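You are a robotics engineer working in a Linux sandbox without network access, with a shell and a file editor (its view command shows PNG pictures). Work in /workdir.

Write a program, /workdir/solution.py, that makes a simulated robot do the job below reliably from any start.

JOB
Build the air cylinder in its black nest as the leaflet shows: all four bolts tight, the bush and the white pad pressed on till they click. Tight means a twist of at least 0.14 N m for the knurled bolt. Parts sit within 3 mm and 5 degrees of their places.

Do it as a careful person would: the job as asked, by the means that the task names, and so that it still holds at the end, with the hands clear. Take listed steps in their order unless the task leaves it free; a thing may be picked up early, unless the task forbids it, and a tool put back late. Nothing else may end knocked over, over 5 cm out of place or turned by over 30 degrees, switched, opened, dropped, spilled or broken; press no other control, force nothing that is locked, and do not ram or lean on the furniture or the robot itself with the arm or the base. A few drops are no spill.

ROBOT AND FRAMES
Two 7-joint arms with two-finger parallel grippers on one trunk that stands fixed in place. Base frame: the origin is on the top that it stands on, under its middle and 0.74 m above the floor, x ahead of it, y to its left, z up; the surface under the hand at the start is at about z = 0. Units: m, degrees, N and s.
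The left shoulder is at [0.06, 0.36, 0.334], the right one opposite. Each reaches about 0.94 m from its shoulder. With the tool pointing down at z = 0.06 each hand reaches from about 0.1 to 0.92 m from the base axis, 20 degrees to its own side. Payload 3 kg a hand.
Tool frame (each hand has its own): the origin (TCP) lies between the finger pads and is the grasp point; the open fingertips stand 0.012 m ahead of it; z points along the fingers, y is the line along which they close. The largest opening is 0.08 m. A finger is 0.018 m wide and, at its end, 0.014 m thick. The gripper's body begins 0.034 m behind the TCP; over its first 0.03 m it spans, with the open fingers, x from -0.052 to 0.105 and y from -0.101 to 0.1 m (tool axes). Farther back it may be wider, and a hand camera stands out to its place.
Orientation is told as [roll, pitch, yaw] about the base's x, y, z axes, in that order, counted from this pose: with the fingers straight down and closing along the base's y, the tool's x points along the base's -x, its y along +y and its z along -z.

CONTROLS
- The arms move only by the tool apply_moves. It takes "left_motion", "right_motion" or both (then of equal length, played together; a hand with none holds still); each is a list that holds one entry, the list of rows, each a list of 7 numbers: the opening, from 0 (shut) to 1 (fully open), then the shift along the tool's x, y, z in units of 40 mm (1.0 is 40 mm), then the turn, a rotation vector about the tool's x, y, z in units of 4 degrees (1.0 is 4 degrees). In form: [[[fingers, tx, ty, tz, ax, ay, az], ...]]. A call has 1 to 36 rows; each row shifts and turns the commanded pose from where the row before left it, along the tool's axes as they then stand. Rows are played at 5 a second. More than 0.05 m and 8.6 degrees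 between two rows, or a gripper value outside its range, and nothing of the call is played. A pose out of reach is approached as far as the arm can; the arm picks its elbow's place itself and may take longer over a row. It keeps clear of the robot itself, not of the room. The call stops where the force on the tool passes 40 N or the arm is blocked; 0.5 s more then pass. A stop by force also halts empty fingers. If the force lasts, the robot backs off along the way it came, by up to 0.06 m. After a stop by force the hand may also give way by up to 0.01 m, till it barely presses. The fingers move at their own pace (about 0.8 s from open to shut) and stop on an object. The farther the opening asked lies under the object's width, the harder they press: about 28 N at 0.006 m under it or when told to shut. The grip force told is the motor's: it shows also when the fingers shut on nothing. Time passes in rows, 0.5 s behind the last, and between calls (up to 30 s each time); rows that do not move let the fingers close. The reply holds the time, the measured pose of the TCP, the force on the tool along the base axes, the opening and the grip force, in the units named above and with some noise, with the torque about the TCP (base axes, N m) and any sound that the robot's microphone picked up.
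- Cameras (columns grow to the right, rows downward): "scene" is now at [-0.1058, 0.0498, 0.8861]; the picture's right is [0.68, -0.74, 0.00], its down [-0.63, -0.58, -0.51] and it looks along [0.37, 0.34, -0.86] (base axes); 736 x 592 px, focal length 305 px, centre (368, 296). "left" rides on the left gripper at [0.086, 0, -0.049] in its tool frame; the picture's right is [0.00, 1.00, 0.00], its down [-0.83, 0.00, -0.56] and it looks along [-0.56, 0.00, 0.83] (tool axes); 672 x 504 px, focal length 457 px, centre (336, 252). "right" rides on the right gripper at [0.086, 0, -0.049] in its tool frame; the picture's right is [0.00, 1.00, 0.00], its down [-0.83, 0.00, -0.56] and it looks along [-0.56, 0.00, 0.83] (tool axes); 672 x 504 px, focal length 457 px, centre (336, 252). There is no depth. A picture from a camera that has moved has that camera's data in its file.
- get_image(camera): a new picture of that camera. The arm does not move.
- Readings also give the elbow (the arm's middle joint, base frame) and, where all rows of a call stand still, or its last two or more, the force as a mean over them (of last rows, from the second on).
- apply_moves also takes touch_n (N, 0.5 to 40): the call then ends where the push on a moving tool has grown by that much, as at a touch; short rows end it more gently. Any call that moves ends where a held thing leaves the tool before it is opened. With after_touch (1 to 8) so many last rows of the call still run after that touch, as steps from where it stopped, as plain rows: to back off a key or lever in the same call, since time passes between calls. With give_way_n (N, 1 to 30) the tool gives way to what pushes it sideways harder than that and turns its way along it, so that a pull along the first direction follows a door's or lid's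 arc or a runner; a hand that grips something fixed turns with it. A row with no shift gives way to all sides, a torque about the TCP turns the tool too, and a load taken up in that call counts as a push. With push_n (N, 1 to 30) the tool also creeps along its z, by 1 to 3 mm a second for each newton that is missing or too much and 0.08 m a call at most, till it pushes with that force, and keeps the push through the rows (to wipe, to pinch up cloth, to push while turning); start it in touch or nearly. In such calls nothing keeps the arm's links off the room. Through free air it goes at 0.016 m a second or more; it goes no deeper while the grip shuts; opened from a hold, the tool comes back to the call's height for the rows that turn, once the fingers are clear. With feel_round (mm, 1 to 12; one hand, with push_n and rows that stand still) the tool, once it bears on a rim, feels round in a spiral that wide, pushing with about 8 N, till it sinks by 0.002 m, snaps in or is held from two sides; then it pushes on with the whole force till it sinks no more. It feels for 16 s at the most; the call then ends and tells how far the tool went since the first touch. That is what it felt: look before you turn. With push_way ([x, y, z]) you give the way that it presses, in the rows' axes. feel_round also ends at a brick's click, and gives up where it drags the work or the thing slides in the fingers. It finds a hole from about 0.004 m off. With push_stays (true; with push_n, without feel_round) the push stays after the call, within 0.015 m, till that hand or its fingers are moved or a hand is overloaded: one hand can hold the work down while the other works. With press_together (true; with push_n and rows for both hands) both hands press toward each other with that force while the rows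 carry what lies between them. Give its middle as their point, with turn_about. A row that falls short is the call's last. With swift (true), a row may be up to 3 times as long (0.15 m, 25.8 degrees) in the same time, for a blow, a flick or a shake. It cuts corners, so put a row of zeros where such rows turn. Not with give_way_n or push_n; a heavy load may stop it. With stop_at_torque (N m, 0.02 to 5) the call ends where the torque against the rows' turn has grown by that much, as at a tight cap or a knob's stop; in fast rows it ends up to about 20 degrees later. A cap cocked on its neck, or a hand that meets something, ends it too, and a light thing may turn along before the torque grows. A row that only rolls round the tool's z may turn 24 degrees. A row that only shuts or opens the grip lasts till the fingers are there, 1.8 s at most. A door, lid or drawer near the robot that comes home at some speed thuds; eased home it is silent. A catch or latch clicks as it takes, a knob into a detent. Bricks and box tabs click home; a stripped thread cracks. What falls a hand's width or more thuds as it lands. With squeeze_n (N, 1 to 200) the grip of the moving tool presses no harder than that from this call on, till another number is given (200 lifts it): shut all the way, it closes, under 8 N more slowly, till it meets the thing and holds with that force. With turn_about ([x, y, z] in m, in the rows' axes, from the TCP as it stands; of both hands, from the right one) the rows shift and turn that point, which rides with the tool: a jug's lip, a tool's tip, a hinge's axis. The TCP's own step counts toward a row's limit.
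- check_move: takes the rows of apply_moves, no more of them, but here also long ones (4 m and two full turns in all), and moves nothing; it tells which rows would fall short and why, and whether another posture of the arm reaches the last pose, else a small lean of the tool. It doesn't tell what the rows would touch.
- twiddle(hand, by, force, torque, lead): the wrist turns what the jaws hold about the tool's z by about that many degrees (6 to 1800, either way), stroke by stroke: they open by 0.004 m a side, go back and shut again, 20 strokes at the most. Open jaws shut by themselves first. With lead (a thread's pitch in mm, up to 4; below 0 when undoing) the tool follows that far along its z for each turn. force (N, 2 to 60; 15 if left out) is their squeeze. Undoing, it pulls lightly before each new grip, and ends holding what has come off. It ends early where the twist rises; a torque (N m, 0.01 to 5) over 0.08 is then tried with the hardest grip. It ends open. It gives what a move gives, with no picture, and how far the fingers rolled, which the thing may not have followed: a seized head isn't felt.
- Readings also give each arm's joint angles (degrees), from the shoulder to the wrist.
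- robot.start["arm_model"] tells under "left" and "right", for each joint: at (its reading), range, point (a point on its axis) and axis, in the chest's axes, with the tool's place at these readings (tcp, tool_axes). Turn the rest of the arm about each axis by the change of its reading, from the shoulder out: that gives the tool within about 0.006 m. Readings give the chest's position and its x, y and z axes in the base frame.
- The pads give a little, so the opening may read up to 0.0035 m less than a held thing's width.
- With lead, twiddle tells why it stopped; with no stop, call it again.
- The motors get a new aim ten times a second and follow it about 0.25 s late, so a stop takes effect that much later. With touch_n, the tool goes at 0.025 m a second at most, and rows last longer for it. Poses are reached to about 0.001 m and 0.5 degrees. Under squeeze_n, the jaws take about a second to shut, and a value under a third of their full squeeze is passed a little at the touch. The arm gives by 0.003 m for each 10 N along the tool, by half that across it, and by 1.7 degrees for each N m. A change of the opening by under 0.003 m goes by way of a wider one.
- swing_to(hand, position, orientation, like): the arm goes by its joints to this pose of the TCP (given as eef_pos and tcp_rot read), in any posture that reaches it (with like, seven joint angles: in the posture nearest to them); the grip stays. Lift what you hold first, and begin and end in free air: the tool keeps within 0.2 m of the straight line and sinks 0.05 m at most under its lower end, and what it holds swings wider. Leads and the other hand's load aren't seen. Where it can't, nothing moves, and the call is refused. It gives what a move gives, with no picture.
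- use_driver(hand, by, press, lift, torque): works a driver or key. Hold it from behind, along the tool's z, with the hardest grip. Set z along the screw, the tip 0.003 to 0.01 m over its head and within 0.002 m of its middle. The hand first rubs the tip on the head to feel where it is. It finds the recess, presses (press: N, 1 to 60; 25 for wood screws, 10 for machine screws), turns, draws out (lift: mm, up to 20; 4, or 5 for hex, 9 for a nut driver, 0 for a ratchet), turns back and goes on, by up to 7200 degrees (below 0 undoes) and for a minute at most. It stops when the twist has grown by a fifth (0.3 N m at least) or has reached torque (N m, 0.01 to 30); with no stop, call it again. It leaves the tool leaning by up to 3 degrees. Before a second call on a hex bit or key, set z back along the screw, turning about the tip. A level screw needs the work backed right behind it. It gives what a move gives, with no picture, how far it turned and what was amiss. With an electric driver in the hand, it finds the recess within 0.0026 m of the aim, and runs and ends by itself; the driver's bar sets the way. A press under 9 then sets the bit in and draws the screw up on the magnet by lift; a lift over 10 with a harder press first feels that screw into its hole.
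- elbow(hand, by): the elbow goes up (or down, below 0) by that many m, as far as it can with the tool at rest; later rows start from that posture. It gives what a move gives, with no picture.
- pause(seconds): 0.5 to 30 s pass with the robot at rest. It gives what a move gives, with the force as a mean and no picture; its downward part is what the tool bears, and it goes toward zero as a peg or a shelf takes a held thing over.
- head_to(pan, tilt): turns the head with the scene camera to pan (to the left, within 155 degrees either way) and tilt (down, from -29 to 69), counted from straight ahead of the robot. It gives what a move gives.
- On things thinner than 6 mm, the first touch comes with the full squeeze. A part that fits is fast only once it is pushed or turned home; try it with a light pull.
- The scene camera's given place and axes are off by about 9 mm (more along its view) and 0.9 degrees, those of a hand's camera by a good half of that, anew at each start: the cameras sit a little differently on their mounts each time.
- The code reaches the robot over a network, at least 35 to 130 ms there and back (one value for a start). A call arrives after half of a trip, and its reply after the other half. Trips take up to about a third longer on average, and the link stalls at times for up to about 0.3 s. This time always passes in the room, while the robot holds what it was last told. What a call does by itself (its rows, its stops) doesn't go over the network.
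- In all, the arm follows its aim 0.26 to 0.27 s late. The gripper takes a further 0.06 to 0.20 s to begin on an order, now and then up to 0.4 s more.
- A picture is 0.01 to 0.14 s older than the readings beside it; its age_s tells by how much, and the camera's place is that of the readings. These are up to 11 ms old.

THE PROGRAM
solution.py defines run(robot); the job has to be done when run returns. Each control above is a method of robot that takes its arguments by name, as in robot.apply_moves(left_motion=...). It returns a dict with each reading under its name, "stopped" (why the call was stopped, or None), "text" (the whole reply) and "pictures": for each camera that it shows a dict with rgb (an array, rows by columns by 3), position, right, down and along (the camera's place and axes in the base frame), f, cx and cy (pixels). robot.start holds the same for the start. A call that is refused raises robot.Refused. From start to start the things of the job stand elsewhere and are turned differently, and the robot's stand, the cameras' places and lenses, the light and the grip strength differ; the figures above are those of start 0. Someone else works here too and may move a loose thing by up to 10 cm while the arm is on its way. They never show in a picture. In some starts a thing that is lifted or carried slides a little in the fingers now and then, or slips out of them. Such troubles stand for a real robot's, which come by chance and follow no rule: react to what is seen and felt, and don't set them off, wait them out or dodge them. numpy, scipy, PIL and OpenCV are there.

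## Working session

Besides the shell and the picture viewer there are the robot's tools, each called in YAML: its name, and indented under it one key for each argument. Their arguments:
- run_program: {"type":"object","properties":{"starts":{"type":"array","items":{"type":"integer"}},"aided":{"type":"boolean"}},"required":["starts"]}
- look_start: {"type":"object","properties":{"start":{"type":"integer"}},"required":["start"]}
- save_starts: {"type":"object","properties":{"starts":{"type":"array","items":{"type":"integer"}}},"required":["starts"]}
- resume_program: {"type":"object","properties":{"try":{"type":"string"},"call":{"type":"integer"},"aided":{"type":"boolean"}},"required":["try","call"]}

Start 0 reads:
clock: 0.0
left_eef_pos: [0.3998, 0.5202, 0.3501]
left_tcp_rot: [0.0, 0.0, 0.0]
left_force: [0.1, 0.5, 0.6]
left_ft_torque: [-0.03, 0.01, -0.04]
left_width: 0.0798
left_finger_force: 0.1
left_joint angles: [-26.0, -31.5, 0.7, 146.8, 0.4, 64.7, -25.5]
left_elbow: [-0.0231, 0.3199, 0.6465]
right_eef_pos: [0.5773, 0.1005, 0.3418]
right_tcp_rot: [0.0, 0.0, 0.0]
right_force: [0.5, -0.3, -0.1]
right_ft_torque: [-0.03, -0.02, -0.02]
right_width: 0.0801
right_finger_force: 0.0
right_joint angles: [38.4, 26.1, 4.1, 80.8, -1.9, 73.1, 42.7]
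right_elbow: [0.2219, -0.2226, 0.5804]
chest position: [-0.0, 0.0001, 0.334]
chest axes: [[1.0, 0.0004, 0.0], [-0.0004, 1.0, 0.0], [0.0, 0.0, 1.0]]
head pan, tilt: [42.6, 59.6]
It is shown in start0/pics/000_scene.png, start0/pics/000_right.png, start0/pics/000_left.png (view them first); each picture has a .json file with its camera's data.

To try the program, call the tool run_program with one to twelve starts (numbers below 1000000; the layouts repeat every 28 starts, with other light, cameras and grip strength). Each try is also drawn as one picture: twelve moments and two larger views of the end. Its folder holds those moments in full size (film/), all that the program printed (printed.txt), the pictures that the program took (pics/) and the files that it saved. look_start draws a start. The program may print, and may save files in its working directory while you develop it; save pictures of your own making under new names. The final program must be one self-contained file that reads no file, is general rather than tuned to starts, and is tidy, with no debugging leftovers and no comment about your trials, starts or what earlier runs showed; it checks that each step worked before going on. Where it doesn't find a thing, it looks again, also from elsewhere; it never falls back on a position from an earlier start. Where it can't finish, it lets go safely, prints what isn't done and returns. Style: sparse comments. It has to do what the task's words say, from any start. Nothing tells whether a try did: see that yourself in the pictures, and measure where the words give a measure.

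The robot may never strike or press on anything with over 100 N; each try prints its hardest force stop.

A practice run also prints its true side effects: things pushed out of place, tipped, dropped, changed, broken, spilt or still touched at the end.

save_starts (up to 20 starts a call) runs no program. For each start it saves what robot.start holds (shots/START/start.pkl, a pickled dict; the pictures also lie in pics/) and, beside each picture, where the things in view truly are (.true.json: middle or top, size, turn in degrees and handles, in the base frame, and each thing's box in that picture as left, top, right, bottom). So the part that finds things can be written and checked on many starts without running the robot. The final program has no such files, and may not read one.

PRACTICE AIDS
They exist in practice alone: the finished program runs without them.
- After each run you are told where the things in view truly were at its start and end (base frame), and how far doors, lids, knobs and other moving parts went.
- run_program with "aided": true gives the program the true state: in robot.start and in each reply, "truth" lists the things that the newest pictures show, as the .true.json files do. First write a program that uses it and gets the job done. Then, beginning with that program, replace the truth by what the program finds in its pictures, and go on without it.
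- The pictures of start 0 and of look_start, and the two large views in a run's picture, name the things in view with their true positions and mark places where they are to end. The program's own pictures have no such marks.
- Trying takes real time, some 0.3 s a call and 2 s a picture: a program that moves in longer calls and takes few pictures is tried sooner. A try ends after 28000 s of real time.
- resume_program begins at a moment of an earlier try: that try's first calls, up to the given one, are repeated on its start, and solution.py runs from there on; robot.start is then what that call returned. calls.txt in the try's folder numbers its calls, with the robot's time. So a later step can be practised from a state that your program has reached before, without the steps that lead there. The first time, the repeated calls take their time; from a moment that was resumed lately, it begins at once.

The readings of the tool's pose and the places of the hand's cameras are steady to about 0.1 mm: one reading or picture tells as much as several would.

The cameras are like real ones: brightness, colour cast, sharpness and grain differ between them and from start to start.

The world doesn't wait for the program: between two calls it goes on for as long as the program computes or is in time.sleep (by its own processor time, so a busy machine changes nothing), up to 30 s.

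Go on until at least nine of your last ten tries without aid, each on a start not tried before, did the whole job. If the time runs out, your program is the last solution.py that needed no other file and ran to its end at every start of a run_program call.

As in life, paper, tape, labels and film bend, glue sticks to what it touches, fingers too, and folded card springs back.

```bash
cd /workdir && ls -laR . | head -50 && for f in start0/pics/*.json; do echo $f; cat $f; echo; done; nproc; free -g; python3 -c "import numpy, scipy, cv2; print(numpy.__version__, scipy.__version__, cv2.__version__)"
```

```text
.:
total 16
drwxr-xr-x  4 agent agent 4096 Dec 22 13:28 .
drwxr-xr-x 22 root  root  4096 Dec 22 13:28 ..
drwxr-xr-x  2 agent agent 4096 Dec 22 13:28 pics
drwxr-xr-x  3 agent agent 4096 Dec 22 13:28 start0

./pics:
total 8
drwxr-xr-x 2 agent agent 4096 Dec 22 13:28 .
drwxr-xr-x 4 agent agent 4096 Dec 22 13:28 ..

./start0:
total 12
drwxr-xr-x 3 agent agent 4096 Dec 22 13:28 .
drwxr-xr-x 4 agent agent 4096 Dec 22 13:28 ..
drwxr-xr-x 2 agent agent 4096 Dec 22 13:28 pics

./start0/pics:
total 1344
drwxr-xr-x 2 agent agent   4096 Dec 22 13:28 .
drwxr-xr-x 3 agent agent   4096 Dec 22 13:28 ..
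-rw-r--r-- 1 agent agent    195 Jan  1  1970 000_left.json
-rw-r--r-- 1 agent agent 462631 Jan  1  1970 000_left.png
-rw-r--r-- 1 agent agent    195 Jan  1  1970 000_right.json
-rw-r--r-- 1 agent agent 332926 Jan  1  1970 000_right.png
-rw-r--r-- 1 agent agent    199 Jan  1  1970 000_scene.json
-rw-r--r-- 1 agent agent 553113 Jan  1  1970 000_scene.png
start0/pics/000_left.json
{"position": [0.3144, 0.5197, 0.3997], "right": [0.0001, 1.0, 0.0007], "down": [0.8269, -0.0004, 0.5623], "along": [0.5623, 0.0006, -0.8269], "f": 457.4, "cx": 336.0, "cy": 252.0, "age_s": 0.016}
start0/pics/000_right.json
{"position": [0.4921, 0.1004, 0.3907], "right": [0.0002, 1.0, 0.0007], "down": [0.8269, -0.0005, 0.5623], "along": [0.5623, 0.0005, -0.8269], "f": 457.4, "cx": 336.0, "cy": 252.0, "age_s": 0.034}
start0/pics/000_scene.json
{"position": [-0.1058, 0.0498, 0.8861], "right": [0.6768, -0.7361, 0.0], "down": [-0.6347, -0.5836, -0.5065], "along": [0.3729, 0.3428, -0.8622], "f": 305.1, "cx": 368.0, "cy": 296.0, "age_s": 0.041}
2
               total        used        free      shared  buff/cache   available
Mem:               3           0           3           0           0           3
Swap:              0           0           0
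2.3.5 1.16.1 4.12.0
```

View /workdir/start0/pics/000_scene.png

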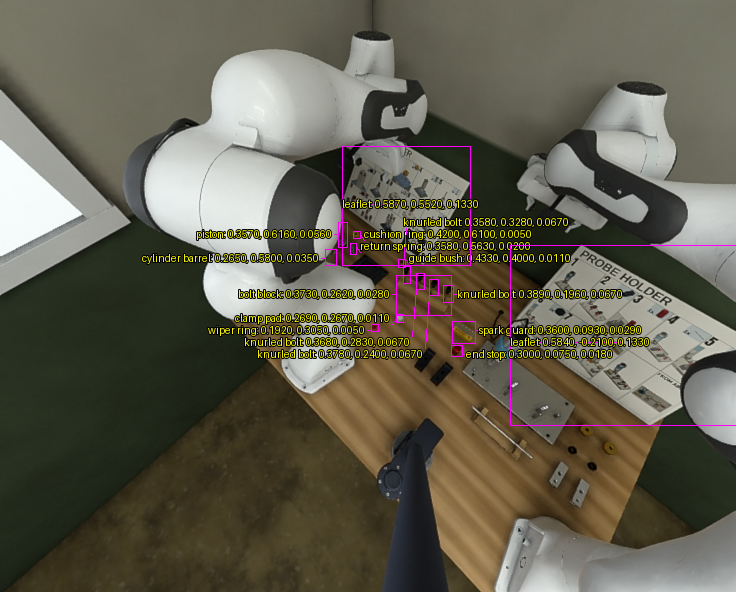

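View /workdir/start0/pics/000_right.png

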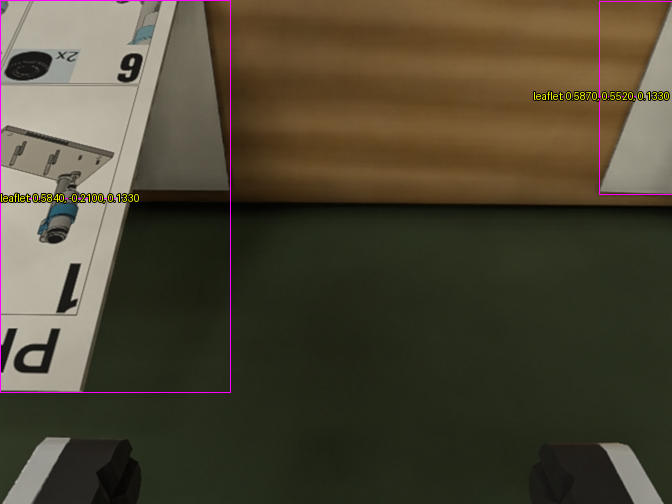

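View /workdir/start0/pics/000_left.png

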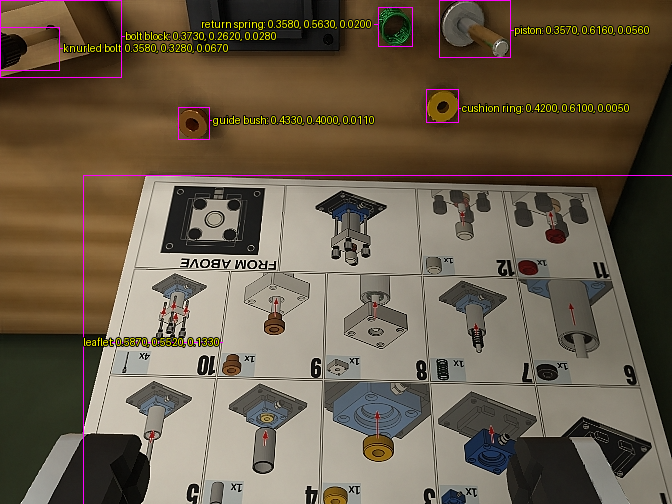

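save_starts:
  starts: [0,1,2,3,4,5,6,7,8,9,10,11,12,13]

```text
shots/0: start.pkl, pics/000_scene.true.json, pics/000_right.true.json, pics/000_left.true.json
shots/1: start.pkl, pics/000_scene.true.json, pics/000_right.true.json, pics/000_left.true.json
shots/2: start.pkl, pics/000_scene.true.json, pics/000_right.true.json, pics/000_left.true.json
shots/3: start.pkl, pics/000_scene.true.json, pics/000_right.true.json, pics/000_left.true.json
shots/4: start.pkl, pics/000_scene.true.json, pics/000_right.true.json, pics/000_left.true.json
shots/5: start.pkl, pics/000_scene.true.json, pics/000_right.true.json, pics/000_left.true.json
shots/6: start.pkl, pics/000_scene.true.json, pics/000_right.true.json, pics/000_left.true.json
shots/7: start.pkl, pics/000_scene.true.json, pics/000_right.true.json, pics/000_left.true.json
shots/8: start.pkl, pics/000_scene.true.json, pics/000_right.true.json, pics/000_left.true.json
shots/9: start.pkl, pics/000_scene.true.json, pics/000_right.true.json, pics/000_left.true.json
shots/10: start.pkl, pics/000_scene.true.json, pics/000_right.true.json, pics/000_left.true.json
shots/11: start.pkl, pics/000_scene.true.json, pics/000_right.true.json, pics/000_left.true.json
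shots/12: start.pkl, pics/000_scene.true.json, pics/000_right.true.json, pics/000_left.true.json
shots/13: start.pkl, pics/000_scene.true.json, pics/000_right.true.json, pics/000_left.true.json
```

look_start:
  start: 1

```text
clock: 0.0
left_eef_pos: [0.066, 0.6678, 0.3044]
left_tcp_rot: [0.0, 0.0, 0.0]
left_force: [-0.3, 0.7, 0.0]
left_ft_torque: [-0.01, -0.02, 0.01]
left_width: 0.0799
left_finger_force: 0.1
left_joint angles: [-93.0, -43.6, 4.2, 161.6, 3.3, 61.9, -91.6]
left_elbow: [0.0748, 0.2033, 0.6199]
right_eef_pos: [0.5557, 0.0658, 0.3308]
right_tcp_rot: [0.0, 0.0, 0.0]
right_force: [-0.9, 0.1, -0.3]
right_ft_torque: [-0.03, -0.04, -0.03]
right_width: 0.0798
right_finger_force: 0.0
right_joint angles: [37.1, 18.6, 4.1, 93.7, -1.4, 67.7, 41.5]
right_elbow: [0.1988, -0.2463, 0.6059]
chest position: [-0.0001, 0.0, 0.334]
chest axes: [[1.0, 0.0004, 0.0], [-0.0004, 1.0, 0.0], [0.0, 0.0, 1.0]]
head pan, tilt: [40.5, 46.1]
pictures: runs/002_start1/pics/000_scene.png, runs/002_start1/pics/000_right.png, runs/002_start1/pics/000_left.png
```

save_starts:
  starts: [14,15,16,17,18,19,20,21,22,23,24,25,26,27]

```text
shots/14: start.pkl, pics/000_scene.true.json, pics/000_right.true.json, pics/000_left.true.json
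shots/15: start.pkl, pics/000_scene.true.json, pics/000_right.true.json, pics/000_left.true.json
shots/16: start.pkl, pics/000_scene.true.json, pics/000_right.true.json, pics/000_left.true.json
shots/17: start.pkl, pics/000_scene.true.json, pics/000_right.true.json, pics/000_left.true.json
shots/18: start.pkl, pics/000_scene.true.json, pics/000_right.true.json, pics/000_left.true.json
shots/19: start.pkl, pics/000_scene.true.json, pics/000_right.true.json, pics/000_left.true.json
shots/20: start.pkl, pics/000_scene.true.json, pics/000_right.true.json, pics/000_left.true.json
shots/21: start.pkl, pics/000_scene.true.json, pics/000_right.true.json, pics/000_left.true.json
shots/22: start.pkl, pics/000_scene.true.json, pics/000_right.true.json, pics/000_left.true.json
shots/23: start.pkl, pics/000_scene.true.json, pics/000_right.true.json, pics/000_left.true.json
shots/24: start.pkl, pics/000_scene.true.json, pics/000_right.true.json, pics/000_left.true.json
shots/25: start.pkl, pics/000_scene.true.json, pics/000_right.true.json, pics/000_left.true.json
shots/26: start.pkl, pics/000_scene.true.json, pics/000_right.true.json, pics/000_left.true.json
shots/27: start.pkl, pics/000_scene.true.json, pics/000_right.true.json, pics/000_left.true.json
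```

View /workdir/runs/002_start1/pics/000_scene.png

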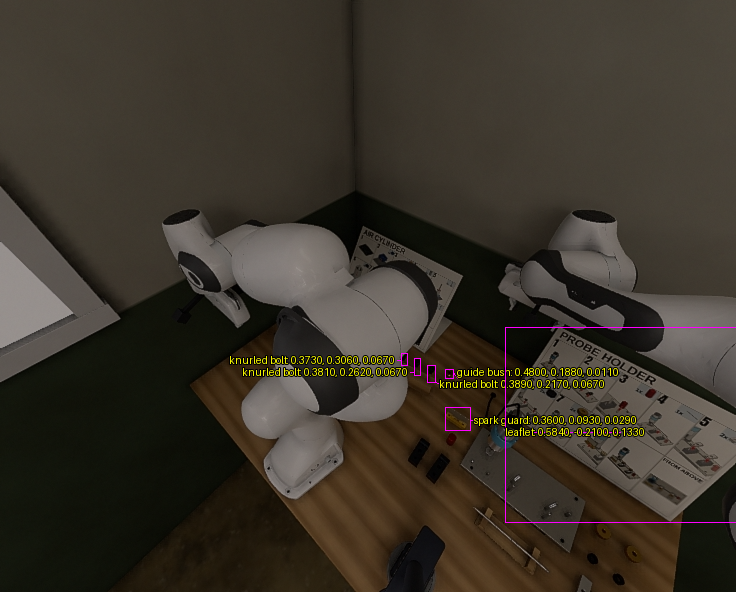

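```bash
cd /workdir && ls shots/0/pics; cat shots/0/pics/000_scene.true.json; echo; python3 -c "
import pickle
s=pickle.load(open('shots/0/start.pkl','rb'))
for k,v in s.items():
    if k=='pictures':
        for c,p in v.items(): print(c,{a:(b if a!='rgb' else b.shape) for a,b in p.items()})
    else: print(k,':',v)
"
```

```text
000_left.json
000_left.png
000_left.true.json
000_right.json
000_right.png
000_right.true.json
000_scene.json
000_scene.png
000_scene.true.json
{"time_s": 0.0, "things": [{"name": "cushion ring", "centre": [0.42, 0.61, 0.005], "size": [0.026, 0.026, 0.01], "yaw": 142.0, "tilt": 0, "foot_top_z": [0.0, 0.01], "box": [353, 231, 360, 238]}, {"name": "cylinder barrel", "centre": [0.265, 0.58, 0.035], "size": [0.038, 0.038, 0.07], "yaw": 174.0, "tilt": 0, "foot_top_z": [0.0, 0.07], "box": [325, 249, 336, 265]}, {"name": "piston", "centre": [0.357, 0.616, 0.056], "size": [0.031, 0.031, 0.112], "yaw": -27.0, "tilt": 0, "foot_top_z": [0.0, 0.112], "box": [338, 222, 347, 247]}, {"name": "return spring", "centre": [0.358, 0.563, 0.02], "size": [0.022, 0.021, 0.04], "yaw": -76.0, "tilt": 0, "foot_top_z": [0.0, 0.04], "box": [350, 243, 356, 254]}, {"name": "wiper ring", "centre": [0.192, 0.305, 0.005], "size": [0.02, 0.02, 0.009], "yaw": -6.0, "tilt": 0, "foot_top_z": [0.0, 0.009], "box": [371, 324, 378, 331]}, {"name": "guide bush", "centre": [0.433, 0.4, 0.011], "size": [0.024, 0.024, 0.021], "yaw": -18.0, "tilt": 0, "foot_top_z": [0.0, 0.021], "box": [398, 259, 405, 267]}, {"name": "clamp pad", "centre": [0.269, 0.267, 0.011], "size": [0.022, 0.022, 0.021], "yaw": -99.0, "tilt": 0, "foot_top_z": [0.0, 0.021], "box": [396, 314, 403, 322]}, {"name": "knurled bolt", "centre": [0.358, 0.328, 0.067], "size": [0.018, 0.018, 0.122], "yaw": 103.0, "tilt": 1, "foot_top_z":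 [0.006, 0.128], "box": [403, 266, 410, 283]}, {"name": "knurled bolt", "centre": [0.368, 0.283, 0.067], "size": [0.018, 0.018, 0.122], "yaw": 103.0, "tilt": 0, "foot_top_z": [0.006, 0.128], "box": [416, 273, 424, 289]}, {"name": "knurled bolt", "centre": [0.378, 0.24, 0.067], "size": [0.018, 0.018, 0.122], "yaw": 103.0, "tilt": 0, "foot_top_z": [0.006, 0.128], "box": [429, 279, 438, 295]}, {"name": "knurled bolt", "centre": [0.389, 0.196, 0.067], "size": [0.018, 0.018, 0.122], "yaw": 103.0, "tilt": 1, "foot_top_z": [0.006, 0.128], "box": [443, 285, 453, 302]}, {"name": "leaflet", "centre": [0.587, 0.552, 0.133], "size": [0.42, 0.193, 0.265], "yaw": -91.0, "tilt": 0, "foot_top_z": [0.0, 0.265], "box": [342, 146, 470, 265]}, {"name": "spark guard", "centre": [0.36, 0.093, 0.029], "size": [0.062, 0.016, 0.058], "yaw": -86.0, "tilt": 0, "foot_top_z": [0.0, 0.058], "box": [452, 321, 475, 343]}, {"name": "leaflet", "centre": [0.584, -0.21, 0.133], "size": [0.42, 0.193, 0.265], "yaw": -90.0, "tilt": 0, "foot_top_z": [0.0, 0.265], "box": [510, 245, 736, 425]}, {"name": "bolt block", "centre": [0.373, 0.262, 0.028], "size": [0.17, 0.036, 0.055], "yaw": -77.0, "tilt": 0, "foot_top_z": [0.0, 0.055], "box": [396, 275, 451, 315]}, {"name": "end stop", "centre": [0.3, 0.075, 0.018], "size": [0.022, 0.022, 0.036], "yaw": 90.0, "tilt": 0, "foot_top_z": [0.0, 0.036], "box": [451, 345, 462, 356]}]}
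stopped : None
text : clock: 0.0
left_eef_pos: [0.3998, 0.5202, 0.3501]
left_tcp_rot: [0.0, 0.0, 0.0]
left_force: [0.1, 0.5, 0.6]
left_ft_torque: [-0.03, 0.01, -0.04]
left_width: 0.0798
left_finger_force: 0.1
left_joint angles: [-26.0, -31.5, 0.7, 146.8, 0.4, 64.7, -25.5]
left_elbow: [-0.0231, 0.3199, 0.6465]
right_eef_pos: [0.5773, 0.1005, 0.3418]
right_tcp_rot: [0.0, 0.0, 0.0]
right_force: [0.5, -0.3, -0.1]
right_ft_torque: [-0.03, -0.02, -0.02]
right_width: 0.0801
right_finger_force: 0.0
right_joint angles: [38.4, 26.1, 4.1, 80.8, -1.9, 73.1, 42.7]
right_elbow: [0.2219, -0.2226, 0.5804]
chest position: [-0.0, 0.0001, 0.334]
chest axes: [[1.0, 0.0004, 0.0], [-0.0004, 1.0, 0.0], [0.0, 0.0, 1.0]]
head pan, tilt: [42.6, 59.6]
clock : 0.0
left_eef_pos : [0.3998, 0.5202, 0.3501]
left_tcp_rot : [0.0, 0.0, 0.0]
left_force : [0.1, 0.5, 0.6]
left_ft_torque : [-0.03, 0.01, -0.04]
left_width : 0.0798
left_finger_force : 0.1
left_joint angles : [-26.0, -31.5, 0.7, 146.8, 0.4, 64.7, -25.5]
left_elbow : [-0.0231, 0.3199, 0.6465]
right_eef_pos : [0.5773, 0.1005, 0.3418]
right_tcp_rot : [0.0, 0.0, 0.0]
right_force : [0.5, -0.3, -0.1]
right_ft_torque : [-0.03, -0.02, -0.02]
right_width : 0.0801
right_finger_force : 0.0
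right_joint angles : [38.4, 26.1, 4.1, 80.8, -1.9, 73.1, 42.7]
right_elbow : [0.2219, -0.2226, 0.5804]
chest position : [-0.0, 0.0001, 0.334]
chest axes : [[1.0, 0.0004, 0.0], [-0.0004, 1.0, 0.0], [0.0, 0.0, 1.0]]
head pan, tilt : [42.6, 59.6]
scene {'position': array([-0.1058,  0.0498,  0.8861]), 'right': array([ 0.6768, -0.7361,  0.    ]), 'down': array([-0.6347, -0.5836, -0.5065]), 'along': array([ 0.3729,  0.3428, -0.8622]), 'f': 305.1, 'cx': 368.0, 'cy': 296.0, 'age_s': 0.041, 'rgb': (592, 736, 3)}
right {'position': array([0.4921, 0.1004, 0.3907]), 'right': array([2.e-04, 1.e+00, 7.e-04]), 'down': array([ 8.269e-01, -5.000e-04,  5.623e-01]), 'along': array([ 5.623e-01,  5.000e-04, -8.269e-01]), 'f': 457.4, 'cx': 336.0, 'cy': 252.0, 'age_s': 0.034, 'rgb': (504, 672, 3)}
left {'position': array([0.3144, 0.5197, 0.3997]), 'right': array([1.e-04, 1.e+00, 7.e-04]), 'down': array([ 8.269e-01, -4.000e-04,  5.623e-01]), 'along': array([ 5.623e-01,  6.000e-04, -8.269e-01]), 'f': 457.4, 'cx': 336.0, 'cy': 252.0, 'age_s': 0.016, 'rgb': (504, 672, 3)}
arm_model : {'left': {'at': [-26.01, -31.48, 0.73, 146.79, 0.42, 64.68, -25.55], 'range': [[-164.0, 164.0], [-99.0, 99.0], [-164.0, 164.0], [6.0, 174.0], [-164.0, 164.0], [-33.0, 179.0], [-209.0, 119.0]], 'point': [[0.06, 0.36, 0.0], [0.06, 0.36, 0.0], [-0.0883, 0.2876, 0.2695], [-0.0246, 0.3176, 0.3126], [0.3206, 0.4821, 0.223], [0.3206, 0.4821, 0.223], [0.4, 0.52, 0.116]], 'axis': [[0.0, 0.0, -1.0], [-0.4385, 0.8987, 0.0], [0.4693, 0.229, -0.8528], [-0.4288, 0.9034, 0.0066], [-0.8154, -0.3901, 0.4276], [-0.4316, 0.9021, 0.0], [0.0, -0.0001, 1.0]], 'slides': [False, False, False, False, False, False, False], 'tcp': [0.4, 0.52, 0.016], 'tool_axes': [[-1.0, -0.0003, 0.0], [-0.0003, 1.0, 0.0001], [0.0, 0.0001, -1.0]]}, 'right': {'at':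 [38.44, 26.14, 4.15, 80.82, -1.91, 73.11, 42.69], 'range': [[-164.0, 164.0], [-99.0, 99.0], [-164.0, 164.0], [6.0, 174.0], [-164.0, 164.0], [-33.0, 179.0], [-209.0, 119.0]], 'point': [[0.06, -0.36, 0.0], [0.06, -0.36, 0.0], [0.169, -0.2735, 0.2837], [0.2232, -0.2229, 0.2475], [0.5126, 0.0406, 0.2148], [0.5126, 0.0406, 0.2148], [0.5773, 0.1003, 0.1078]], 'axis': [[0.0, 0.0, 1.0], [-0.6217, 0.7833, 0.0], [0.3451, 0.2739, 0.8977], [-0.6709, 0.7409, 0.0319], [0.703, 0.6491, -0.2905], [-0.6784, 0.7347, -0.0001], [0.0001, 0.0, -1.0]], 'slides': [False, False, False, False, False, False, False], 'tcp': [0.5773, 0.1003, 0.0078], 'tool_axes': [[-1.0, -0.0005, -0.0001], [-0.0005, 1.0, 0.0], [0.0001, 0.0, -1.0]]}}
```

```bash
cd /workdir && python3 -c "
import json,glob,pickle
for s in range(28):
    d={}
    for f in glob.glob(f'shots/{s}/pics/*.true.json'):
        for t in json.load(open(f))['things']:
            d[(t['name'],tuple(t['centre']))]=t
    st=pickle.load(open(f'shots/{s}/start.pkl','rb'))
    print('START',s,st['left_eef_pos'],st['right_eef_pos'],st['head pan, tilt'],st['pictures']['left']['f'],st['pictures']['scene']['f'], st['pictures']['left']['rgb'].shape)
    print('   ','; '.join(f'{k[0]} {k[1][0]},{k[1][1]} y{t[\"yaw\"]:.0f}' for k,t in sorted(d.items()) if k[0] not in ('knurled bolt',)))
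"
python3 -c "
import json,glob
d={}
for f in glob.glob('/workdir/shots/*/pics/*.true.json'):
    for t in json.load(open(f))['things']:
        d[t['name']]=t
for t in d.values(): print(t)
"
```

```text
START 0 [0.3998, 0.5202, 0.3501] [0.5773, 0.1005, 0.3418] [42.6, 59.6] 457.4 305.1 (504, 672, 3)
    bolt block 0.373,0.262 y-77; clamp pad 0.269,0.267 y-99; cushion ring 0.42,0.61 y142; cylinder barrel 0.265,0.58 y174; end stop 0.3,0.075 y90; guide bush 0.433,0.4 y-18; leaflet 0.584,-0.21 y-90; leaflet 0.587,0.552 y-91; piston 0.357,0.616 y-27; return spring 0.358,0.563 y-76; spark guard 0.36,0.093 y-86; wiper ring 0.192,0.305 y-6
START 1 [0.066, 0.6678, 0.3044] [0.5557, 0.0658, 0.3308] [40.5, 46.1] 457.4 307.5 (504, 672, 3)
    clamp pad 0.312,0.35 y23; cushion ring 0.21,0.54 y-4; cylinder barrel 0.253,0.377 y100; front head 0.339,0.606 y-167; guide bush 0.48,0.188 y-4; leaflet 0.584,-0.21 y-90; magnet ring 0.158,0.578 y-30; piston 0.409,0.472 y145; rear head 0.236,0.728 y-114; return spring 0.467,0.5 y68; spark guard 0.36,0.093 y-86; wiper ring 0.11,0.504 y156
START 2 [0.3787, 0.554, 0.2977] [0.5647, 0.0126, 0.3512] [46.7, 51.7] 457.4 378.4 (504, 672, 3)
    bolt block 0.419,0.278 y-66; clamp pad 0.339,0.568 y46; cushion ring 0.296,0.318 y153; cylinder barrel 0.415,0.682 y105; end stop 0.3,0.075 y90; guide bush 0.421,0.403 y-36; leaflet 0.584,-0.21 y-90; leaflet 0.598,0.494 y-90; rear head 0.195,0.287 y168; return spring 0.455,0.5 y10; spark guard 0.36,0.093 y-86; wiper ring 0.264,0.22 y-3
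START 3 [0.4049, 0.5533, 0.3409] [0.478, 0.0835, 0.2774] [30.5, 62.0] 457.4 277.2 (504, 672, 3)
    bolt block 0.381,0.135 y-103; clamp pad 0.277,0.139 y-75; cushion ring 0.425,0.604 y62; cylinder barrel 0.225,0.644 y165; end stop 0.3,-0.025 y90; front head 0.251,0.249 y-73; guide bush 0.085,0.228 y-25; leaflet 0.574,0.347 y-89; magnet ring 0.49,0.607 y-172; rear head 0.382,0.493 y140; return spring 0.284,0.529 y138; spark guard 0.36,-0.007 y-86
START 4 [0.3173, 0.491, 0.3532] [0.485, 0.0113, 0.3558] [35.8, 60.5] 457.4 327.2 (504, 672, 3)
    bolt block 0.44,0.166 y-94; clamp pad 0.119,0.175 y44; cushion ring 0.235,0.346 y71; cylinder barrel 0.431,0.336 y38; end stop 0.3,-0.025 y90; front head 0.315,0.243 y-129; leaflet 0.59,0.393 y-90; piston 0.408,0.441 y-30; rear head 0.392,0.646 y113; return spring 0.204,0.219 y-51; spark guard 0.36,-0.007 y-86; wiper ring 0.295,0.137 y-65
START 5 [0.3028, 0.4253, 0.3666] [0.5658, 0.0404, 0.2719] [10.7, 64.9] 457.4 317.5 (504, 672, 3)
    bolt block 0.438,0.106 y-107; clamp pad 0.308,0.097 y127; cushion ring 0.464,0.298 y178; cylinder barrel 0.397,0.295 y10; front head 0.215,0.146 y51; guide bush 0.303,0.43 y33; leaflet 0.597,0.297 y-90; magnet ring 0.363,0.412 y71; piston 0.333,0.148 y102; rear head 0.213,0.297 y171; return spring 0.416,0.441 y74; wiper ring 0.175,0.072 y-85
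START 6 [0.3594, 0.4546, 0.2671] [0.604, 0.1069, 0.2734] [38.5, 58.7] 457.4 337.8 (504, 672, 3)
    bolt block 0.269,0.183 y-128; clamp pad 0.255,0.293 y-124; cylinder barrel 0.199,0.399 y-150; front head 0.395,0.281 y120; guide bush 0.156,0.255 y120; leaflet 0.588,0.397 y-91; magnet ring 0.28,0.644 y125; piston 0.436,0.529 y-96; rear head 0.235,0.539 y-152; return spring 0.254,0.453 y73; spark guard 0.36,-0.007 y-86; wiper ring 0.339,0.495 y-155
START 7 [0.3921, 0.4683, 0.3152] [0.4782, 0.0813, 0.2761] [32.6, 59.5] 457.4 332.2 (504, 672, 3)
    bolt block 0.377,0.3 y-84; clamp pad 0.391,0.435 y171; cushion ring 0.449,0.284 y46; cylinder barrel 0.341,0.606 y-154; end stop 0.3,0.075 y90; front head 0.469,0.152 y-73; guide bush 0.283,0.302 y13; leaflet 0.584,-0.21 y-90; leaflet 0.594,0.505 y-90; piston 0.359,0.703 y95; return spring 0.454,0.414 y85; spark guard 0.36,0.093 y-86
START 8 [0.3816, 0.4095, 0.3349] [0.5751, 0.0898, 0.2974] [25.9, 60.9] 457.4 274.8 (504, 672, 3)
    bolt block 0.413,0.053 y-77; clamp pad 0.421,0.173 y143; cylinder barrel 0.356,0.334 y64; front head 0.095,0.112 y-150; guide bush 0.342,-0.067 y174; leaflet 0.574,0.288 y-88; magnet ring 0.324,0.478 y142; piston 0.387,0.434 y70; rear head 0.268,0.312 y72; return spring 0.186,0.128 y-78; spark guard 0.36,-0.157 y-86
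START 9 [0.3243, 0.4566, 0.313] [0.5522, 0.0004, 0.26] [33.4, 57.2] 457.4 295.5 (504, 672, 3)
    bolt block 0.405,0.088 y-94; clamp pad 0.209,0.103 y-103; cushion ring 0.234,0.228 y32; cylinder barrel 0.279,0.151 y96; front head 0.088,0.222 y-13; guide bush 0.161,0.045 y82; magnet ring 0.462,0.293 y-173; piston 0.428,0.217 y-28; rear head 0.289,0.391 y-115; return spring 0.248,0.533 y26; spark guard 0.36,-0.107 y-86; wiper ring 0.441,0.352 y-144
START 10 [0.356, 0.4068, 0.282] [0.4849, 0.0157, 0.3315] [31.3, 65.7] 457.4 344.7 (504, 672, 3)
    bolt block 0.407,0.062 y-92; clamp pad 0.24,0.126 y-27; cylinder barrel 0.294,0.435 y-91; front head 0.308,0.17 y100; guide bush 0.16,0.099 y-163; leaflet 0.594,0.305 y-90; magnet ring 0.265,0.52 y-52; piston 0.445,0.258 y46; rear head 0.198,0.219 y118; return spring 0.392,0.413 y-155; spark guard 0.36,-0.107 y-86; wiper ring 0.083,0.08 y38
START 11 [0.3217, 0.4842, 0.3542] [0.5535, 0.0837, 0.3151] [50.0, 68.1] 457.4 332.6 (504, 672, 3)
    bolt block 0.268,0.161 y-94; clamp pad 0.417,0.09 y15; end stop 0.3,-0.025 y90; front head 0.427,0.487 y-101; guide bush 0.432,0.172 y-97; leaflet 0.577,0.38 y-90; magnet ring 0.347,0.466 y-10; rear head 0.334,0.558 y102; return spring 0.373,0.265 y-52; spark guard 0.36,-0.007 y-86; wiper ring 0.164,0.265 y-148
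START 12 [0.3506, 0.4849, 0.3669] [0.5555, 0.0682, 0.3461] [32.1, 62.9] 457.4 338.5 (504, 672, 3)
    bolt block 0.358,0.083 y-70; clamp pad 0.277,0.172 y59; cylinder barrel 0.434,0.371 y-13; front head 0.215,0.017 y-132; guide bush 0.36,0.38 y117; leaflet 0.593,0.318 y-91; magnet ring 0.227,0.355 y12; piston 0.15,0.21 y122; rear head 0.263,0.52 y167; return spring 0.435,0.53 y-118; spark guard 0.36,-0.107 y-86; wiper ring 0.451,0.217 y-177
START 13 [0.4396, 0.4812, 0.347] [0.5561, 0.0659, 0.2894] [19.8, 63.4] 457.4 332.2 (504, 672, 3)
    bolt block 0.408,0.088 y-68; clamp pad 0.152,0.142 y-141; cushion ring 0.154,0.228 y-127; cylinder barrel 0.32,0.471 y124; end stop 0.3,-0.125 y90; front head 0.284,0.083 y133; guide bush 0.367,-0.045 y-108; leaflet 0.593,0.279 y-90; piston 0.243,0.378 y-177; rear head 0.42,0.372 y-94; spark guard 0.36,-0.107 y-86; wiper ring 0.196,0.158 y173
START 14 [0.3403, 0.3864, 0.3447] [0.5503, 0.1023, 0.2878] [21.4, 61.7] 457.4 283.6 (504, 672, 3)
    bolt block 0.439,0.101 y-99; clamp pad 0.445,-0.042 y147; cushion ring 0.462,0.275 y15; cylinder barrel 0.226,0.11 y149; front head 0.167,0.227 y-172; guide bush 0.299,0.393 y140; leaflet 0.596,0.306 y-90; magnet ring 0.173,0.336 y93; piston 0.428,0.423 y-142; rear head 0.418,0.525 y-49; return spring 0.371,0.404 y38; wiper ring 0.375,0.354 y20
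START 15 [0.4457, 0.5133, 0.3669] [0.5487, 0.1116, 0.3172] [30.0, 58.2] 457.4 317.9 (504, 672, 3)
    bolt block 0.443,0.198 y-90; clamp pad 0.248,0.183 y59; cushion ring 0.336,0.559 y-158; cylinder barrel 0.241,0.258 y-52; end stop 0.3,-0.025 y90; front head 0.262,0.583 y177; guide bush 0.54,0.146 y-90; leaflet 0.597,0.405 y-90; piston 0.393,0.594 y-109; rear head 0.44,0.39 y-107; spark guard 0.36,-0.007 y-86
START 16 [0.4643, 0.4855, 0.3337] [0.5883, 0.0907, 0.2655] [27.0, 65.0] 457.4 330.6 (504, 672, 3)
    bolt block 0.408,0.12 y-101; clamp pad 0.452,0.002 y1; end stop 0.3,-0.125 y90; front head 0.128,0.041 y1; guide bush 0.291,0.121 y-143; leaflet 0.591,0.307 y-92; piston 0.446,0.261 y-63; rear head 0.389,0.438 y176; return spring 0.287,0.397 y100; spark guard 0.36,-0.107 y-86; wiper ring 0.51,0.062 y11
START 17 [0.4067, 0.4865, 0.3668] [0.5587, 0.0616, 0.3384] [31.2, 63.7] 457.4 368.6 (504, 672, 3)
    bolt block 0.41,0.185 y-104; clamp pad 0.232,0.24 y-43; cylinder barrel 0.24,0.181 y31; front head 0.129,0.174 y79; guide bush 0.229,0.085 y135; leaflet 0.581,0.281 y-92; magnet ring 0.364,0.374 y-76; piston 0.23,0.294 y161; rear head 0.257,0.528 y-141; spark guard 0.36,-0.107 y-86; wiper ring 0.261,0.035 y-174
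START 18 [0.3298, 0.4775, 0.3554] [0.5529, 0.095, 0.2591] [29.9, 62.1] 457.4 333.9 (504, 672, 3)
    bolt block 0.339,0.106 y-97; clamp pad 0.535,0.049 y164; cylinder barrel 0.231,0.208 y-136; front head 0.143,0.212 y-66; guide bush 0.198,0.111 y80; leaflet 0.579,0.357 y-86; magnet ring 0.291,0.415 y130; piston 0.433,0.263 y178; rear head 0.405,0.521 y68; return spring 0.322,0.519 y-166; spark guard 0.36,-0.057 y-86; wiper ring 0.2,0.035 y33
START 19 [0.3204, 0.4592, 0.3669] [0.4517, -0.3601, 0.2407] [20.6, 66.8] 457.4 337.8 (504, 672, 3)
    clamp pad 0.129,0.182 y-35; cushion ring 0.19,0.176 y-66; cylinder barrel 0.337,0.358 y15; front head 0.396,0.064 y83; guide bush 0.369,0.209 y120; leaflet 0.534,-0.41 y-90; magnet ring 0.284,0.513 y66; piston 0.169,0.257 y-166; return spring 0.315,0.458 y117; thumb nut 0.305,-0.56 y90; thumb nut 0.305,-0.498 y90; wiper ring 0.091,0.122 y169
START 20 [0.443, 0.5264, 0.3296] [0.4847, 0.0203, 0.3434] [37.8, 49.7] 457.4 286.6 (504, 672, 3)
    bolt block 0.4,0.29 y-90; clamp pad 0.434,0.455 y-21; cushion ring 0.282,0.323 y174; end stop 0.3,0.075 y90; leaflet 0.584,-0.21 y-90; leaflet 0.593,0.507 y-89; magnet ring 0.451,0.381 y178; piston 0.404,0.702 y-103; probe cradle 0.215,0.064 y-92; rear head 0.362,0.61 y-67; return spring 0.42,0.531 y93; spark guard 0.36,0.093 y-86
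START 21 [0.0662, 0.6677, 0.3362] [0.5499, 0.1044, 0.3359] [50.2, 56.4] 457.4 288.5 (504, 672, 3)
    bolt block 0.4,0.274 y-95; clamp pad 0.274,0.206 y169; cushion ring 0.245,0.399 y171; cylinder barrel 0.482,0.219 y-104; end stop 0.3,0.075 y90; front head 0.438,0.566 y-170; guide bush 0.296,0.312 y-83; magnet ring 0.306,0.628 y-8; piston 0.215,0.687 y-137; rear head 0.185,0.549 y-65; return spring 0.36,0.615 y58; spark guard 0.36,0.093 y-86; wiper ring 0.225,0.465 y-90
START 22 [0.1569, 0.6523, 0.3196] [0.5551, 0.0374, 0.3354] [55.8, 59.7] 457.4 308.7 (504, 672, 3)
    clamp pad 0.393,0.536 y27; cushion ring 0.401,0.73 y179; cylinder barrel 0.192,0.451 y-96; front head 0.308,0.625 y-125; guide bush 0.351,0.369 y13; leaflet 0.584,-0.21 y-90; magnet ring 0.115,0.514 y-58; piston 0.258,0.706 y-132; rear head 0.438,0.434 y-32; return spring 0.398,0.599 y154; spark guard 0.36,0.093 y-86; wiper ring 0.322,0.292 y12
START 23 [0.391, 0.4479, 0.2779] [0.6448, 0.033, 0.309] [28.7, 59.0] 457.4 326.5 (504, 672, 3)
    bolt block 0.317,0.198 y-83; clamp pad 0.204,0.216 y-40; cylinder barrel 0.308,0.647 y92; front head 0.413,0.491 y-136; guide bush 0.406,0.109 y-127; leaflet 0.581,0.403 y-89; leaflet 0.584,-0.31 y-90; magnet ring 0.203,0.29 y145; piston 0.413,0.638 y22; rear head 0.295,0.516 y-37; spark guard 0.36,-0.007 y-86; wiper ring 0.425,0.342 y-166
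START 24 [0.4097, 0.5321, 0.3086] [0.5732, -0.3601, 0.3084] [44.1, 54.1] 457.4 283.4 (504, 672, 3)
    clamp collar 0.29,-0.449 y90; clamp collar 0.29,-0.397 y90; clamp pad 0.457,0.414 y38; cushion ring 0.248,0.183 y-3; front head 0.356,0.483 y8; leaflet 0.584,-0.31 y-90; leaflet 0.594,0.405 y-90; piston 0.351,0.578 y174; rear head 0.214,0.321 y-176; thumb nut 0.355,-0.46 y90; thumb nut 0.355,-0.398 y90
START 25 [0.451, 0.4977, 0.3414] [0.5821, 0.1168, 0.3021] [23.3, 63.4] 457.4 366.2 (504, 672, 3)
    bolt block 0.363,0.042 y-56; clamp pad 0.525,0.023 y49; cushion ring 0.438,0.355 y147; cylinder barrel 0.402,0.166 y88; front head 0.187,0.139 y177; guide bush 0.386,0.328 y-62; leaflet 0.594,0.305 y-90; magnet ring 0.35,0.516 y55; piston 0.245,0.251 y180; rear head 0.218,0.401 y175; return spring 0.286,0.51 y148; wiper ring 0.465,0.074 y62
START 26 [0.4018, 0.4354, 0.3614] [0.5576, 0.0492, 0.3223] [24.1, 64.8] 457.4 287.2 (504, 672, 3)
    bolt block 0.4,0.099 y-116; clamp pad 0.298,-0.095 y-18; cushion ring 0.217,0.247 y92; cylinder barrel 0.414,0.418 y-147; front head 0.086,0.13 y-179; guide bush 0.393,-0.034 y96; leaflet 0.589,0.226 y-91; magnet ring 0.452,0.221 y9; rear head 0.326,0.404 y180; return spring 0.418,0.359 y-116; spark guard 0.36,-0.157 y-86
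START 27 [0.0663, 0.6678, 0.3668] [0.5724, 0.068, 0.2902] [44.3, 64.9] 457.4 333.9 (504, 672, 3)
    clamp pad 0.148,0.584 y-115; cushion ring 0.395,0.746 y-75; cylinder barrel 0.381,0.588 y111; end stop 0.3,0.075 y90; front head 0.424,0.482 y144; guide bush 0.246,0.222 y-131; leaflet 0.584,-0.21 y-90; magnet ring 0.23,0.479 y111; piston 0.312,0.74 y157; rear head 0.227,0.677 y29; spark guard 0.36,0.093 y-86; wiper ring 0.442,0.193 y-98
{'name': 'rear head', 'centre': [0.236, 0.728, 0.012], 'size': [0.058, 0.073, 0.024], 'yaw': -114.0, 'tilt': 0, 'foot_top_z': [0.0, 0.024], 'box': [356, 240, 438, 318]}
{'name': 'cushion ring', 'centre': [0.21, 0.54, 0.005], 'size': [0.026, 0.026, 0.01], 'yaw': -4.0, 'tilt': 0, 'foot_top_z': [0.0, 0.01], 'box': [185, 234, 215, 262]}
{'name': 'cylinder barrel', 'centre': [0.253, 0.377, 0.035], 'size': [0.038, 0.038, 0.07], 'yaw': 100.0, 'tilt': 0, 'foot_top_z': [0.0, 0.07], 'box': [0, 266, 64, 346]}
{'name': 'magnet ring', 'centre': [0.158, 0.578, 0.005], 'size': [0.028, 0.028, 0.009], 'yaw': -30.0, 'tilt': 0, 'foot_top_z': [0.0, 0.009], 'box': [217, 183, 250, 215]}
{'name': 'return spring', 'centre': [0.467, 0.5, 0.02], 'size': [0.022, 0.021, 0.04], 'yaw': 68.0, 'tilt': 0, 'foot_top_z': [0.0, 0.04], 'box': [186, 410, 211, 448]}
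{'name': 'front head', 'centre': [0.339, 0.606, 0.011], 'size': [0.058, 0.058, 0.022], 'yaw': -167.0, 'tilt': 0, 'foot_top_z': [0.0, 0.022], 'box': [244, 320, 311, 379]}
{'name': 'guide bush', 'centre': [0.48, 0.188, 0.011], 'size': [0.024, 0.024, 0.021], 'yaw': -4.0, 'tilt': 0, 'foot_top_z': [0.0, 0.021]}
{'name': 'clamp pad', 'centre': [0.312, 0.35, 0.011], 'size': [0.022, 0.022, 0.021], 'yaw': 23.0, 'tilt': 0, 'foot_top_z': [0.0, 0.021], 'box': [24, 319, 49, 344]}
{'name': 'knurled bolt', 'centre': [0.389, 0.217, 0.067], 'size': [0.018, 0.018, 0.122], 'yaw': 99.0, 'tilt': 1, 'foot_top_z': [0.006, 0.128]}
{'name': 'bolt block', 'centre': [0.44, 0.166, 0.028], 'size': [0.17, 0.036, 0.055], 'yaw': -94.0, 'tilt': 0, 'foot_top_z': [0.0, 0.055], 'box': [0, 176, 100, 243]}
{'name': 'spark guard', 'centre': [0.36, 0.093, 0.029], 'size': [0.062, 0.016, 0.058], 'yaw': -86.0, 'tilt': 0, 'foot_top_z': [0.0, 0.058]}
{'name': 'end stop', 'centre': [0.3, -0.025, 0.018], 'size': [0.022, 0.022, 0.036], 'yaw': 90.0, 'tilt': 0, 'foot_top_z': [0.0, 0.036]}
{'name': 'leaflet', 'centre': [0.584, -0.21, 0.133], 'size': [0.42, 0.193, 0.265], 'yaw': -90.0, 'tilt': 0, 'foot_top_z': [0.0, 0.265]}
{'name': 'piston', 'centre': [0.409, 0.472, 0.056], 'size': [0.031, 0.031, 0.112], 'yaw': 145.0, 'tilt': 0, 'foot_top_z': [0.0, 0.112], 'box': [154, 376, 184, 406]}
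{'name': 'wiper ring', 'centre': [0.11, 0.504, 0.005], 'size': [0.02, 0.02, 0.009], 'yaw': 156.0, 'tilt': 0, 'foot_top_z': [0.0, 0.009], 'box': [122, 132, 150, 159]}
{'name': 'thumb nut', 'centre': [0.355, -0.46, 0.01], 'size': [0.03, 0.03, 0.019], 'yaw': 90.0, 'tilt': 0, 'foot_top_z': [0.0, 0.019]}
{'name': 'clamp collar', 'centre': [0.29, -0.449, 0.005], 'size': [0.019, 0.019, 0.009], 'yaw': 90.0, 'tilt': 0, 'foot_top_z': [0.0, 0.009]}
{'name': 'probe cradle', 'centre': [0.215, 0.064, 0.012], 'size': [0.028, 0.068, 0.024], 'yaw': -92.0, 'tilt': 0, 'foot_top_z': [0.0, 0.024]}
```

```bash
mkdir -p /workdir/dev && cd /workdir && cat > dev/base.py <<'EOF'
import time, pickle
import numpy as np
import cv2
from scipy.spatial.transform import Rotation as Rot

R0 = np.diag([-1.0, 1.0, -1.0])
CAM_P = np.array([0.0853, 0, -0.0493])

def rot(roll=0, pitch=0, yaw=0):
    return Rot.from_euler('xyz', [roll, pitch, yaw], degrees=True).as_matrix() @ R0

class Arm:
    def __init__(s, robot, hand):
        s.r, s.h = robot, hand
        s.take(robot.start); s.grip = 1.0
    def take(s, rep):
        s.rep = rep
        s.p = np.array(rep[s.h + '_eef_pos']); s.R = rot(*rep[s.h + '_tcp_rot'])
        s.f = np.array(rep[s.h + '_force']); s.w = rep[s.h + '_width']
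        return rep
    def rows(s, p, R, step=0.04, turn=8.0):
        rv = Rot.from_matrix(s.R.T @ R).as_rotvec()
        n = int(max(1, np.ceil(np.linalg.norm(p - s.p) / step), np.ceil(np.degrees(np.linalg.norm(rv)) / turn)))
        out = []; Rc = s.R
        for i in range(n):
            d = Rc.T @ (p - s.p) / n
            out.append([s.grip, *(d / 0.04), *(np.degrees(rv) / n / 4)])
            Rc = Rc @ Rot.from_rotvec(rv / n).as_matrix()
        return [[float(v) for v in r] for r in out]
    def play(s, rows, **kw):
        for i in range(0, len(rows), 36):
            s.take(s.r.apply_moves(**{s.h + '_motion': [rows[i:i + 36]]}, **kw))
            if s.rep['stopped']: break
        return s.rep
    def go(s, p, R=None, step=0.04, turn=8.0, **kw):
        return s.play(s.rows(np.array(p, float), s.R if R is None else R, step, turn), **kw)
    def cam_to(s, c, R):
        return s.go(np.array(c) - R @ CAM_P, R)
    def shot(s, name):
        rep = s.r.get_image(camera=s.h)
        pickle.dump(rep, open(name + '.pkl', 'wb'))
        return rep
EOF
cat > dev/e1.py <<'EOF'
def run(robot):
    L = Arm(robot, 'left')
    print(robot.start.keys(), robot.start.get('truth'))
    t=time.time()
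    rep = L.go([0.40, 0.552, 0.30], rot(0, -20, 0)); print(rep['text'], rep.keys(), rep.get('pictures', {}).keys(), time.time()-t)
    rep = L.shot('a0'); print(rep['text'], rep.keys(), rep.get('truth'))
    k = 1
    for z, x in ((0.27, 0.44), (0.17, 0.37)):
        for y in (0.65, 0.45):
            L.cam_to([x, y, z+0.03], rot(0, -18, 0)); print(L.rep['stopped'], L.p); L.shot(f'a{k}'); k += 1
    L.go([0.3, 0.5, 0.35], rot())
    for y in (0.6, 0.4, 0.2):
        L.cam_to([0.3, y, 0.45], rot(0, 34, 0)); print(L.rep['text']); r=L.shot(f'a{k}'); k += 1
        print(r.get('truth'))
EOF
cat dev/base.py dev/e1.py > solution.py
```

```text
(no output)
```

run_program:
  starts: [0]
  aided: true

```text
start 0: the program ran to its end; ended at 16 s after 17 calls; force stops 0; side effects: none; picture: runs/004_start0/film.png
truly, at the start (base frame, m): cushion ring middle [0.42, 0.61, 0.005], turned 142.0 degrees; cylinder barrel middle [0.265, 0.58, 0.035], turned 174.0 degrees; piston middle [0.357, 0.616, 0.056], turned -27.0 degrees; return spring middle [0.358, 0.563, 0.02], turned -76.0 degrees; wiper ring middle [0.192, 0.305, 0.005], turned -6.0 degrees; guide bush middle [0.433, 0.4, 0.011], turned -18.0 degrees; clamp pad middle [0.269, 0.267, 0.011], turned -99.0 degrees; knurled bolt middle [0.358, 0.328, 0.067], turned 103.0 degrees; knurled bolt middle [0.368, 0.283, 0.067], turned 103.0 degrees; knurled bolt middle [0.378, 0.24, 0.067], turned 103.0 degrees; knurled bolt middle [0.389, 0.196, 0.067], turned 103.0 degrees; leaflet middle [0.587, 0.552, 0.133], turned -91.0 degrees; spark guard middle [0.36, 0.093, 0.029], turned -86.0 degrees; leaflet middle [0.584, -0.21, 0.133], turned -90.0 degrees; bolt block middle [0.373, 0.262,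 0.028], turned -77.0 degrees; end stop middle [0.3, 0.075, 0.018], turned 90.0 degrees
truly, at the end (base frame, m): cushion ring middle [0.42, 0.61, 0.005], turned 142.0 degrees; cylinder barrel middle [0.265, 0.58, 0.035], turned 174.0 degrees; piston middle [0.357, 0.616, 0.056], turned -27.0 degrees; return spring middle [0.358, 0.563, 0.02], turned -76.0 degrees; front head middle [0.186, 0.517, 0.011], turned 96.0 degrees; wiper ring middle [0.192, 0.305, 0.005], turned -6.0 degrees; guide bush middle [0.433, 0.4, 0.011], turned -18.0 degrees; clamp pad middle [0.269, 0.267, 0.011], turned -99.0 degrees; knurled bolt middle [0.358, 0.328, 0.067], turned 103.0 degrees; knurled bolt middle [0.368, 0.283, 0.067], turned 103.0 degrees; knurled bolt middle [0.378, 0.24, 0.067], turned 103.0 degrees; knurled bolt middle [0.389, 0.196, 0.067], turned 103.0 degrees; bolt block middle [0.373, 0.262, 0.028], turned -77.0 degrees; spark guard middle [0.36, 0.093, 0.029], turned -86.0 degrees; end stop middle [0.3, 0.075, 0.018], turned 90.0 degrees; probe cradle middle [0.215, 0.124, 0.012], turned -87.0 degrees
2.7]
right_elbow: [0.2219, -0.2226, 0.5804]
left joints allow a turn about the tool's z of: [230.0, 0.0]
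chest position: [-0.0, 0.0001, 0.334]
chest axes: [[1.0, -0.0001, 0.0], [0.0001, 1.0, 0.0], [0.0, 0.0, 1.0]]
head pan, tilt: [42.6, 59.6]
[{'name': 'cushion ring', 'centre': [0.42, 0.61, 0.005], 'size': [0.026, 0.026, 0.01], 'yaw': 142.0, 'tilt': 0, 'foot_top_z': [0.0, 0.01]}, {'name': 'cylinder barrel', 'centre': [0.265, 0.58, 0.035], 'size': [0.038, 0.038, 0.07], 'yaw': 174.0, 'tilt': 0, 'foot_top_z': [0.0, 0.07]}, {'name': 'piston', 'centre': [0.357, 0.616, 0.056], 'size': [0.031, 0.031, 0.112], 'yaw': -27.0, 'tilt': 0, 'foot_top_z': [0.0, 0.112]}, {'name': 'return spring', 'centre': [0.358, 0.563, 0.02], 'size': [0.022, 0.021, 0.04], 'yaw': -76.0, 'tilt': 0, 'foot_top_z': [0.0, 0.04]}, {'name': 'front head', 'centre': [0.186, 0.517, 0.011], 'size': [0.058, 0.058, 0.022], 'yaw': 96.0, 'tilt': 0, 'foot_top_z': [0.0, 0.022]}, {'name': 'wiper ring', 'centre': [0.192, 0.305, 0.005], 'size': [0.02, 0.02, 0.009], 'yaw': -6.0, 'tilt': 0, 'foot_top_z': [0.0, 0.009]}, {'name': 'guide bush', 'centre': [0.433, 0.4, 0.011], 'size': [0.024, 0.024, 0.021], 'yaw': -18.0, 'tilt': 0, 'foot_top_z': [0.0, 0.021]}, {'name': 'clamp pad', 'centre': [0.269, 0.267, 0.011], 'size': [0.022, 0.022, 0.021], 'yaw': -99.0, 'tilt': 0, 'foot_top_z': [0.0, 0.021]}, {'name': 'knurled bolt', 'centre': [0.358, 0.328, 0.067], 'size': [0.018, 0.018, 0.122], 'yaw': 103.0, 'tilt': 1, 'foot_top_z': [0.006, 0.128]}, {'name': 'knurled bolt', 'centre': [0.368, 0.283, 0.067], 'size': [0.018, 0.018, 0.122], 'yaw': 103.0, 'tilt': 0, 'foot_top_z': [0.006, 0.128]}, {'name': 'knurled bolt', 'centre': [0.378, 0.24, 0.067], 'size': [0.018, 0.018, 0.122], 'yaw': 103.0, 'tilt': 0, 'foot_top_z': [0.006, 0.128]}, {'name': 'knurled bolt', 'centre': [0.389, 0.196, 0.067], 'size': [0.018, 0.018, 0.122], 'yaw': 103.0, 'tilt':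 1, 'foot_top_z': [0.006, 0.128]}, {'name': 'bolt block', 'centre': [0.373, 0.262, 0.028], 'size': [0.17, 0.036, 0.055], 'yaw': -77.0, 'tilt': 0, 'foot_top_z': [0.0, 0.055]}, {'name': 'spark guard', 'centre': [0.36, 0.093, 0.029], 'size': [0.062, 0.016, 0.058], 'yaw': -86.0, 'tilt': 0, 'foot_top_z': [0.0, 0.058]}, {'name': 'end stop', 'centre': [0.3, 0.075, 0.018], 'size': [0.022, 0.022, 0.036], 'yaw': 90.0, 'tilt': 0, 'foot_top_z': [0.0, 0.036]}, {'name': 'probe cradle', 'centre': [0.215, 0.124, 0.012], 'size': [0.028, 0.068, 0.024], 'yaw': -87.0, 'tilt': 0, 'foot_top_z': [0.0, 0.024]}]
```

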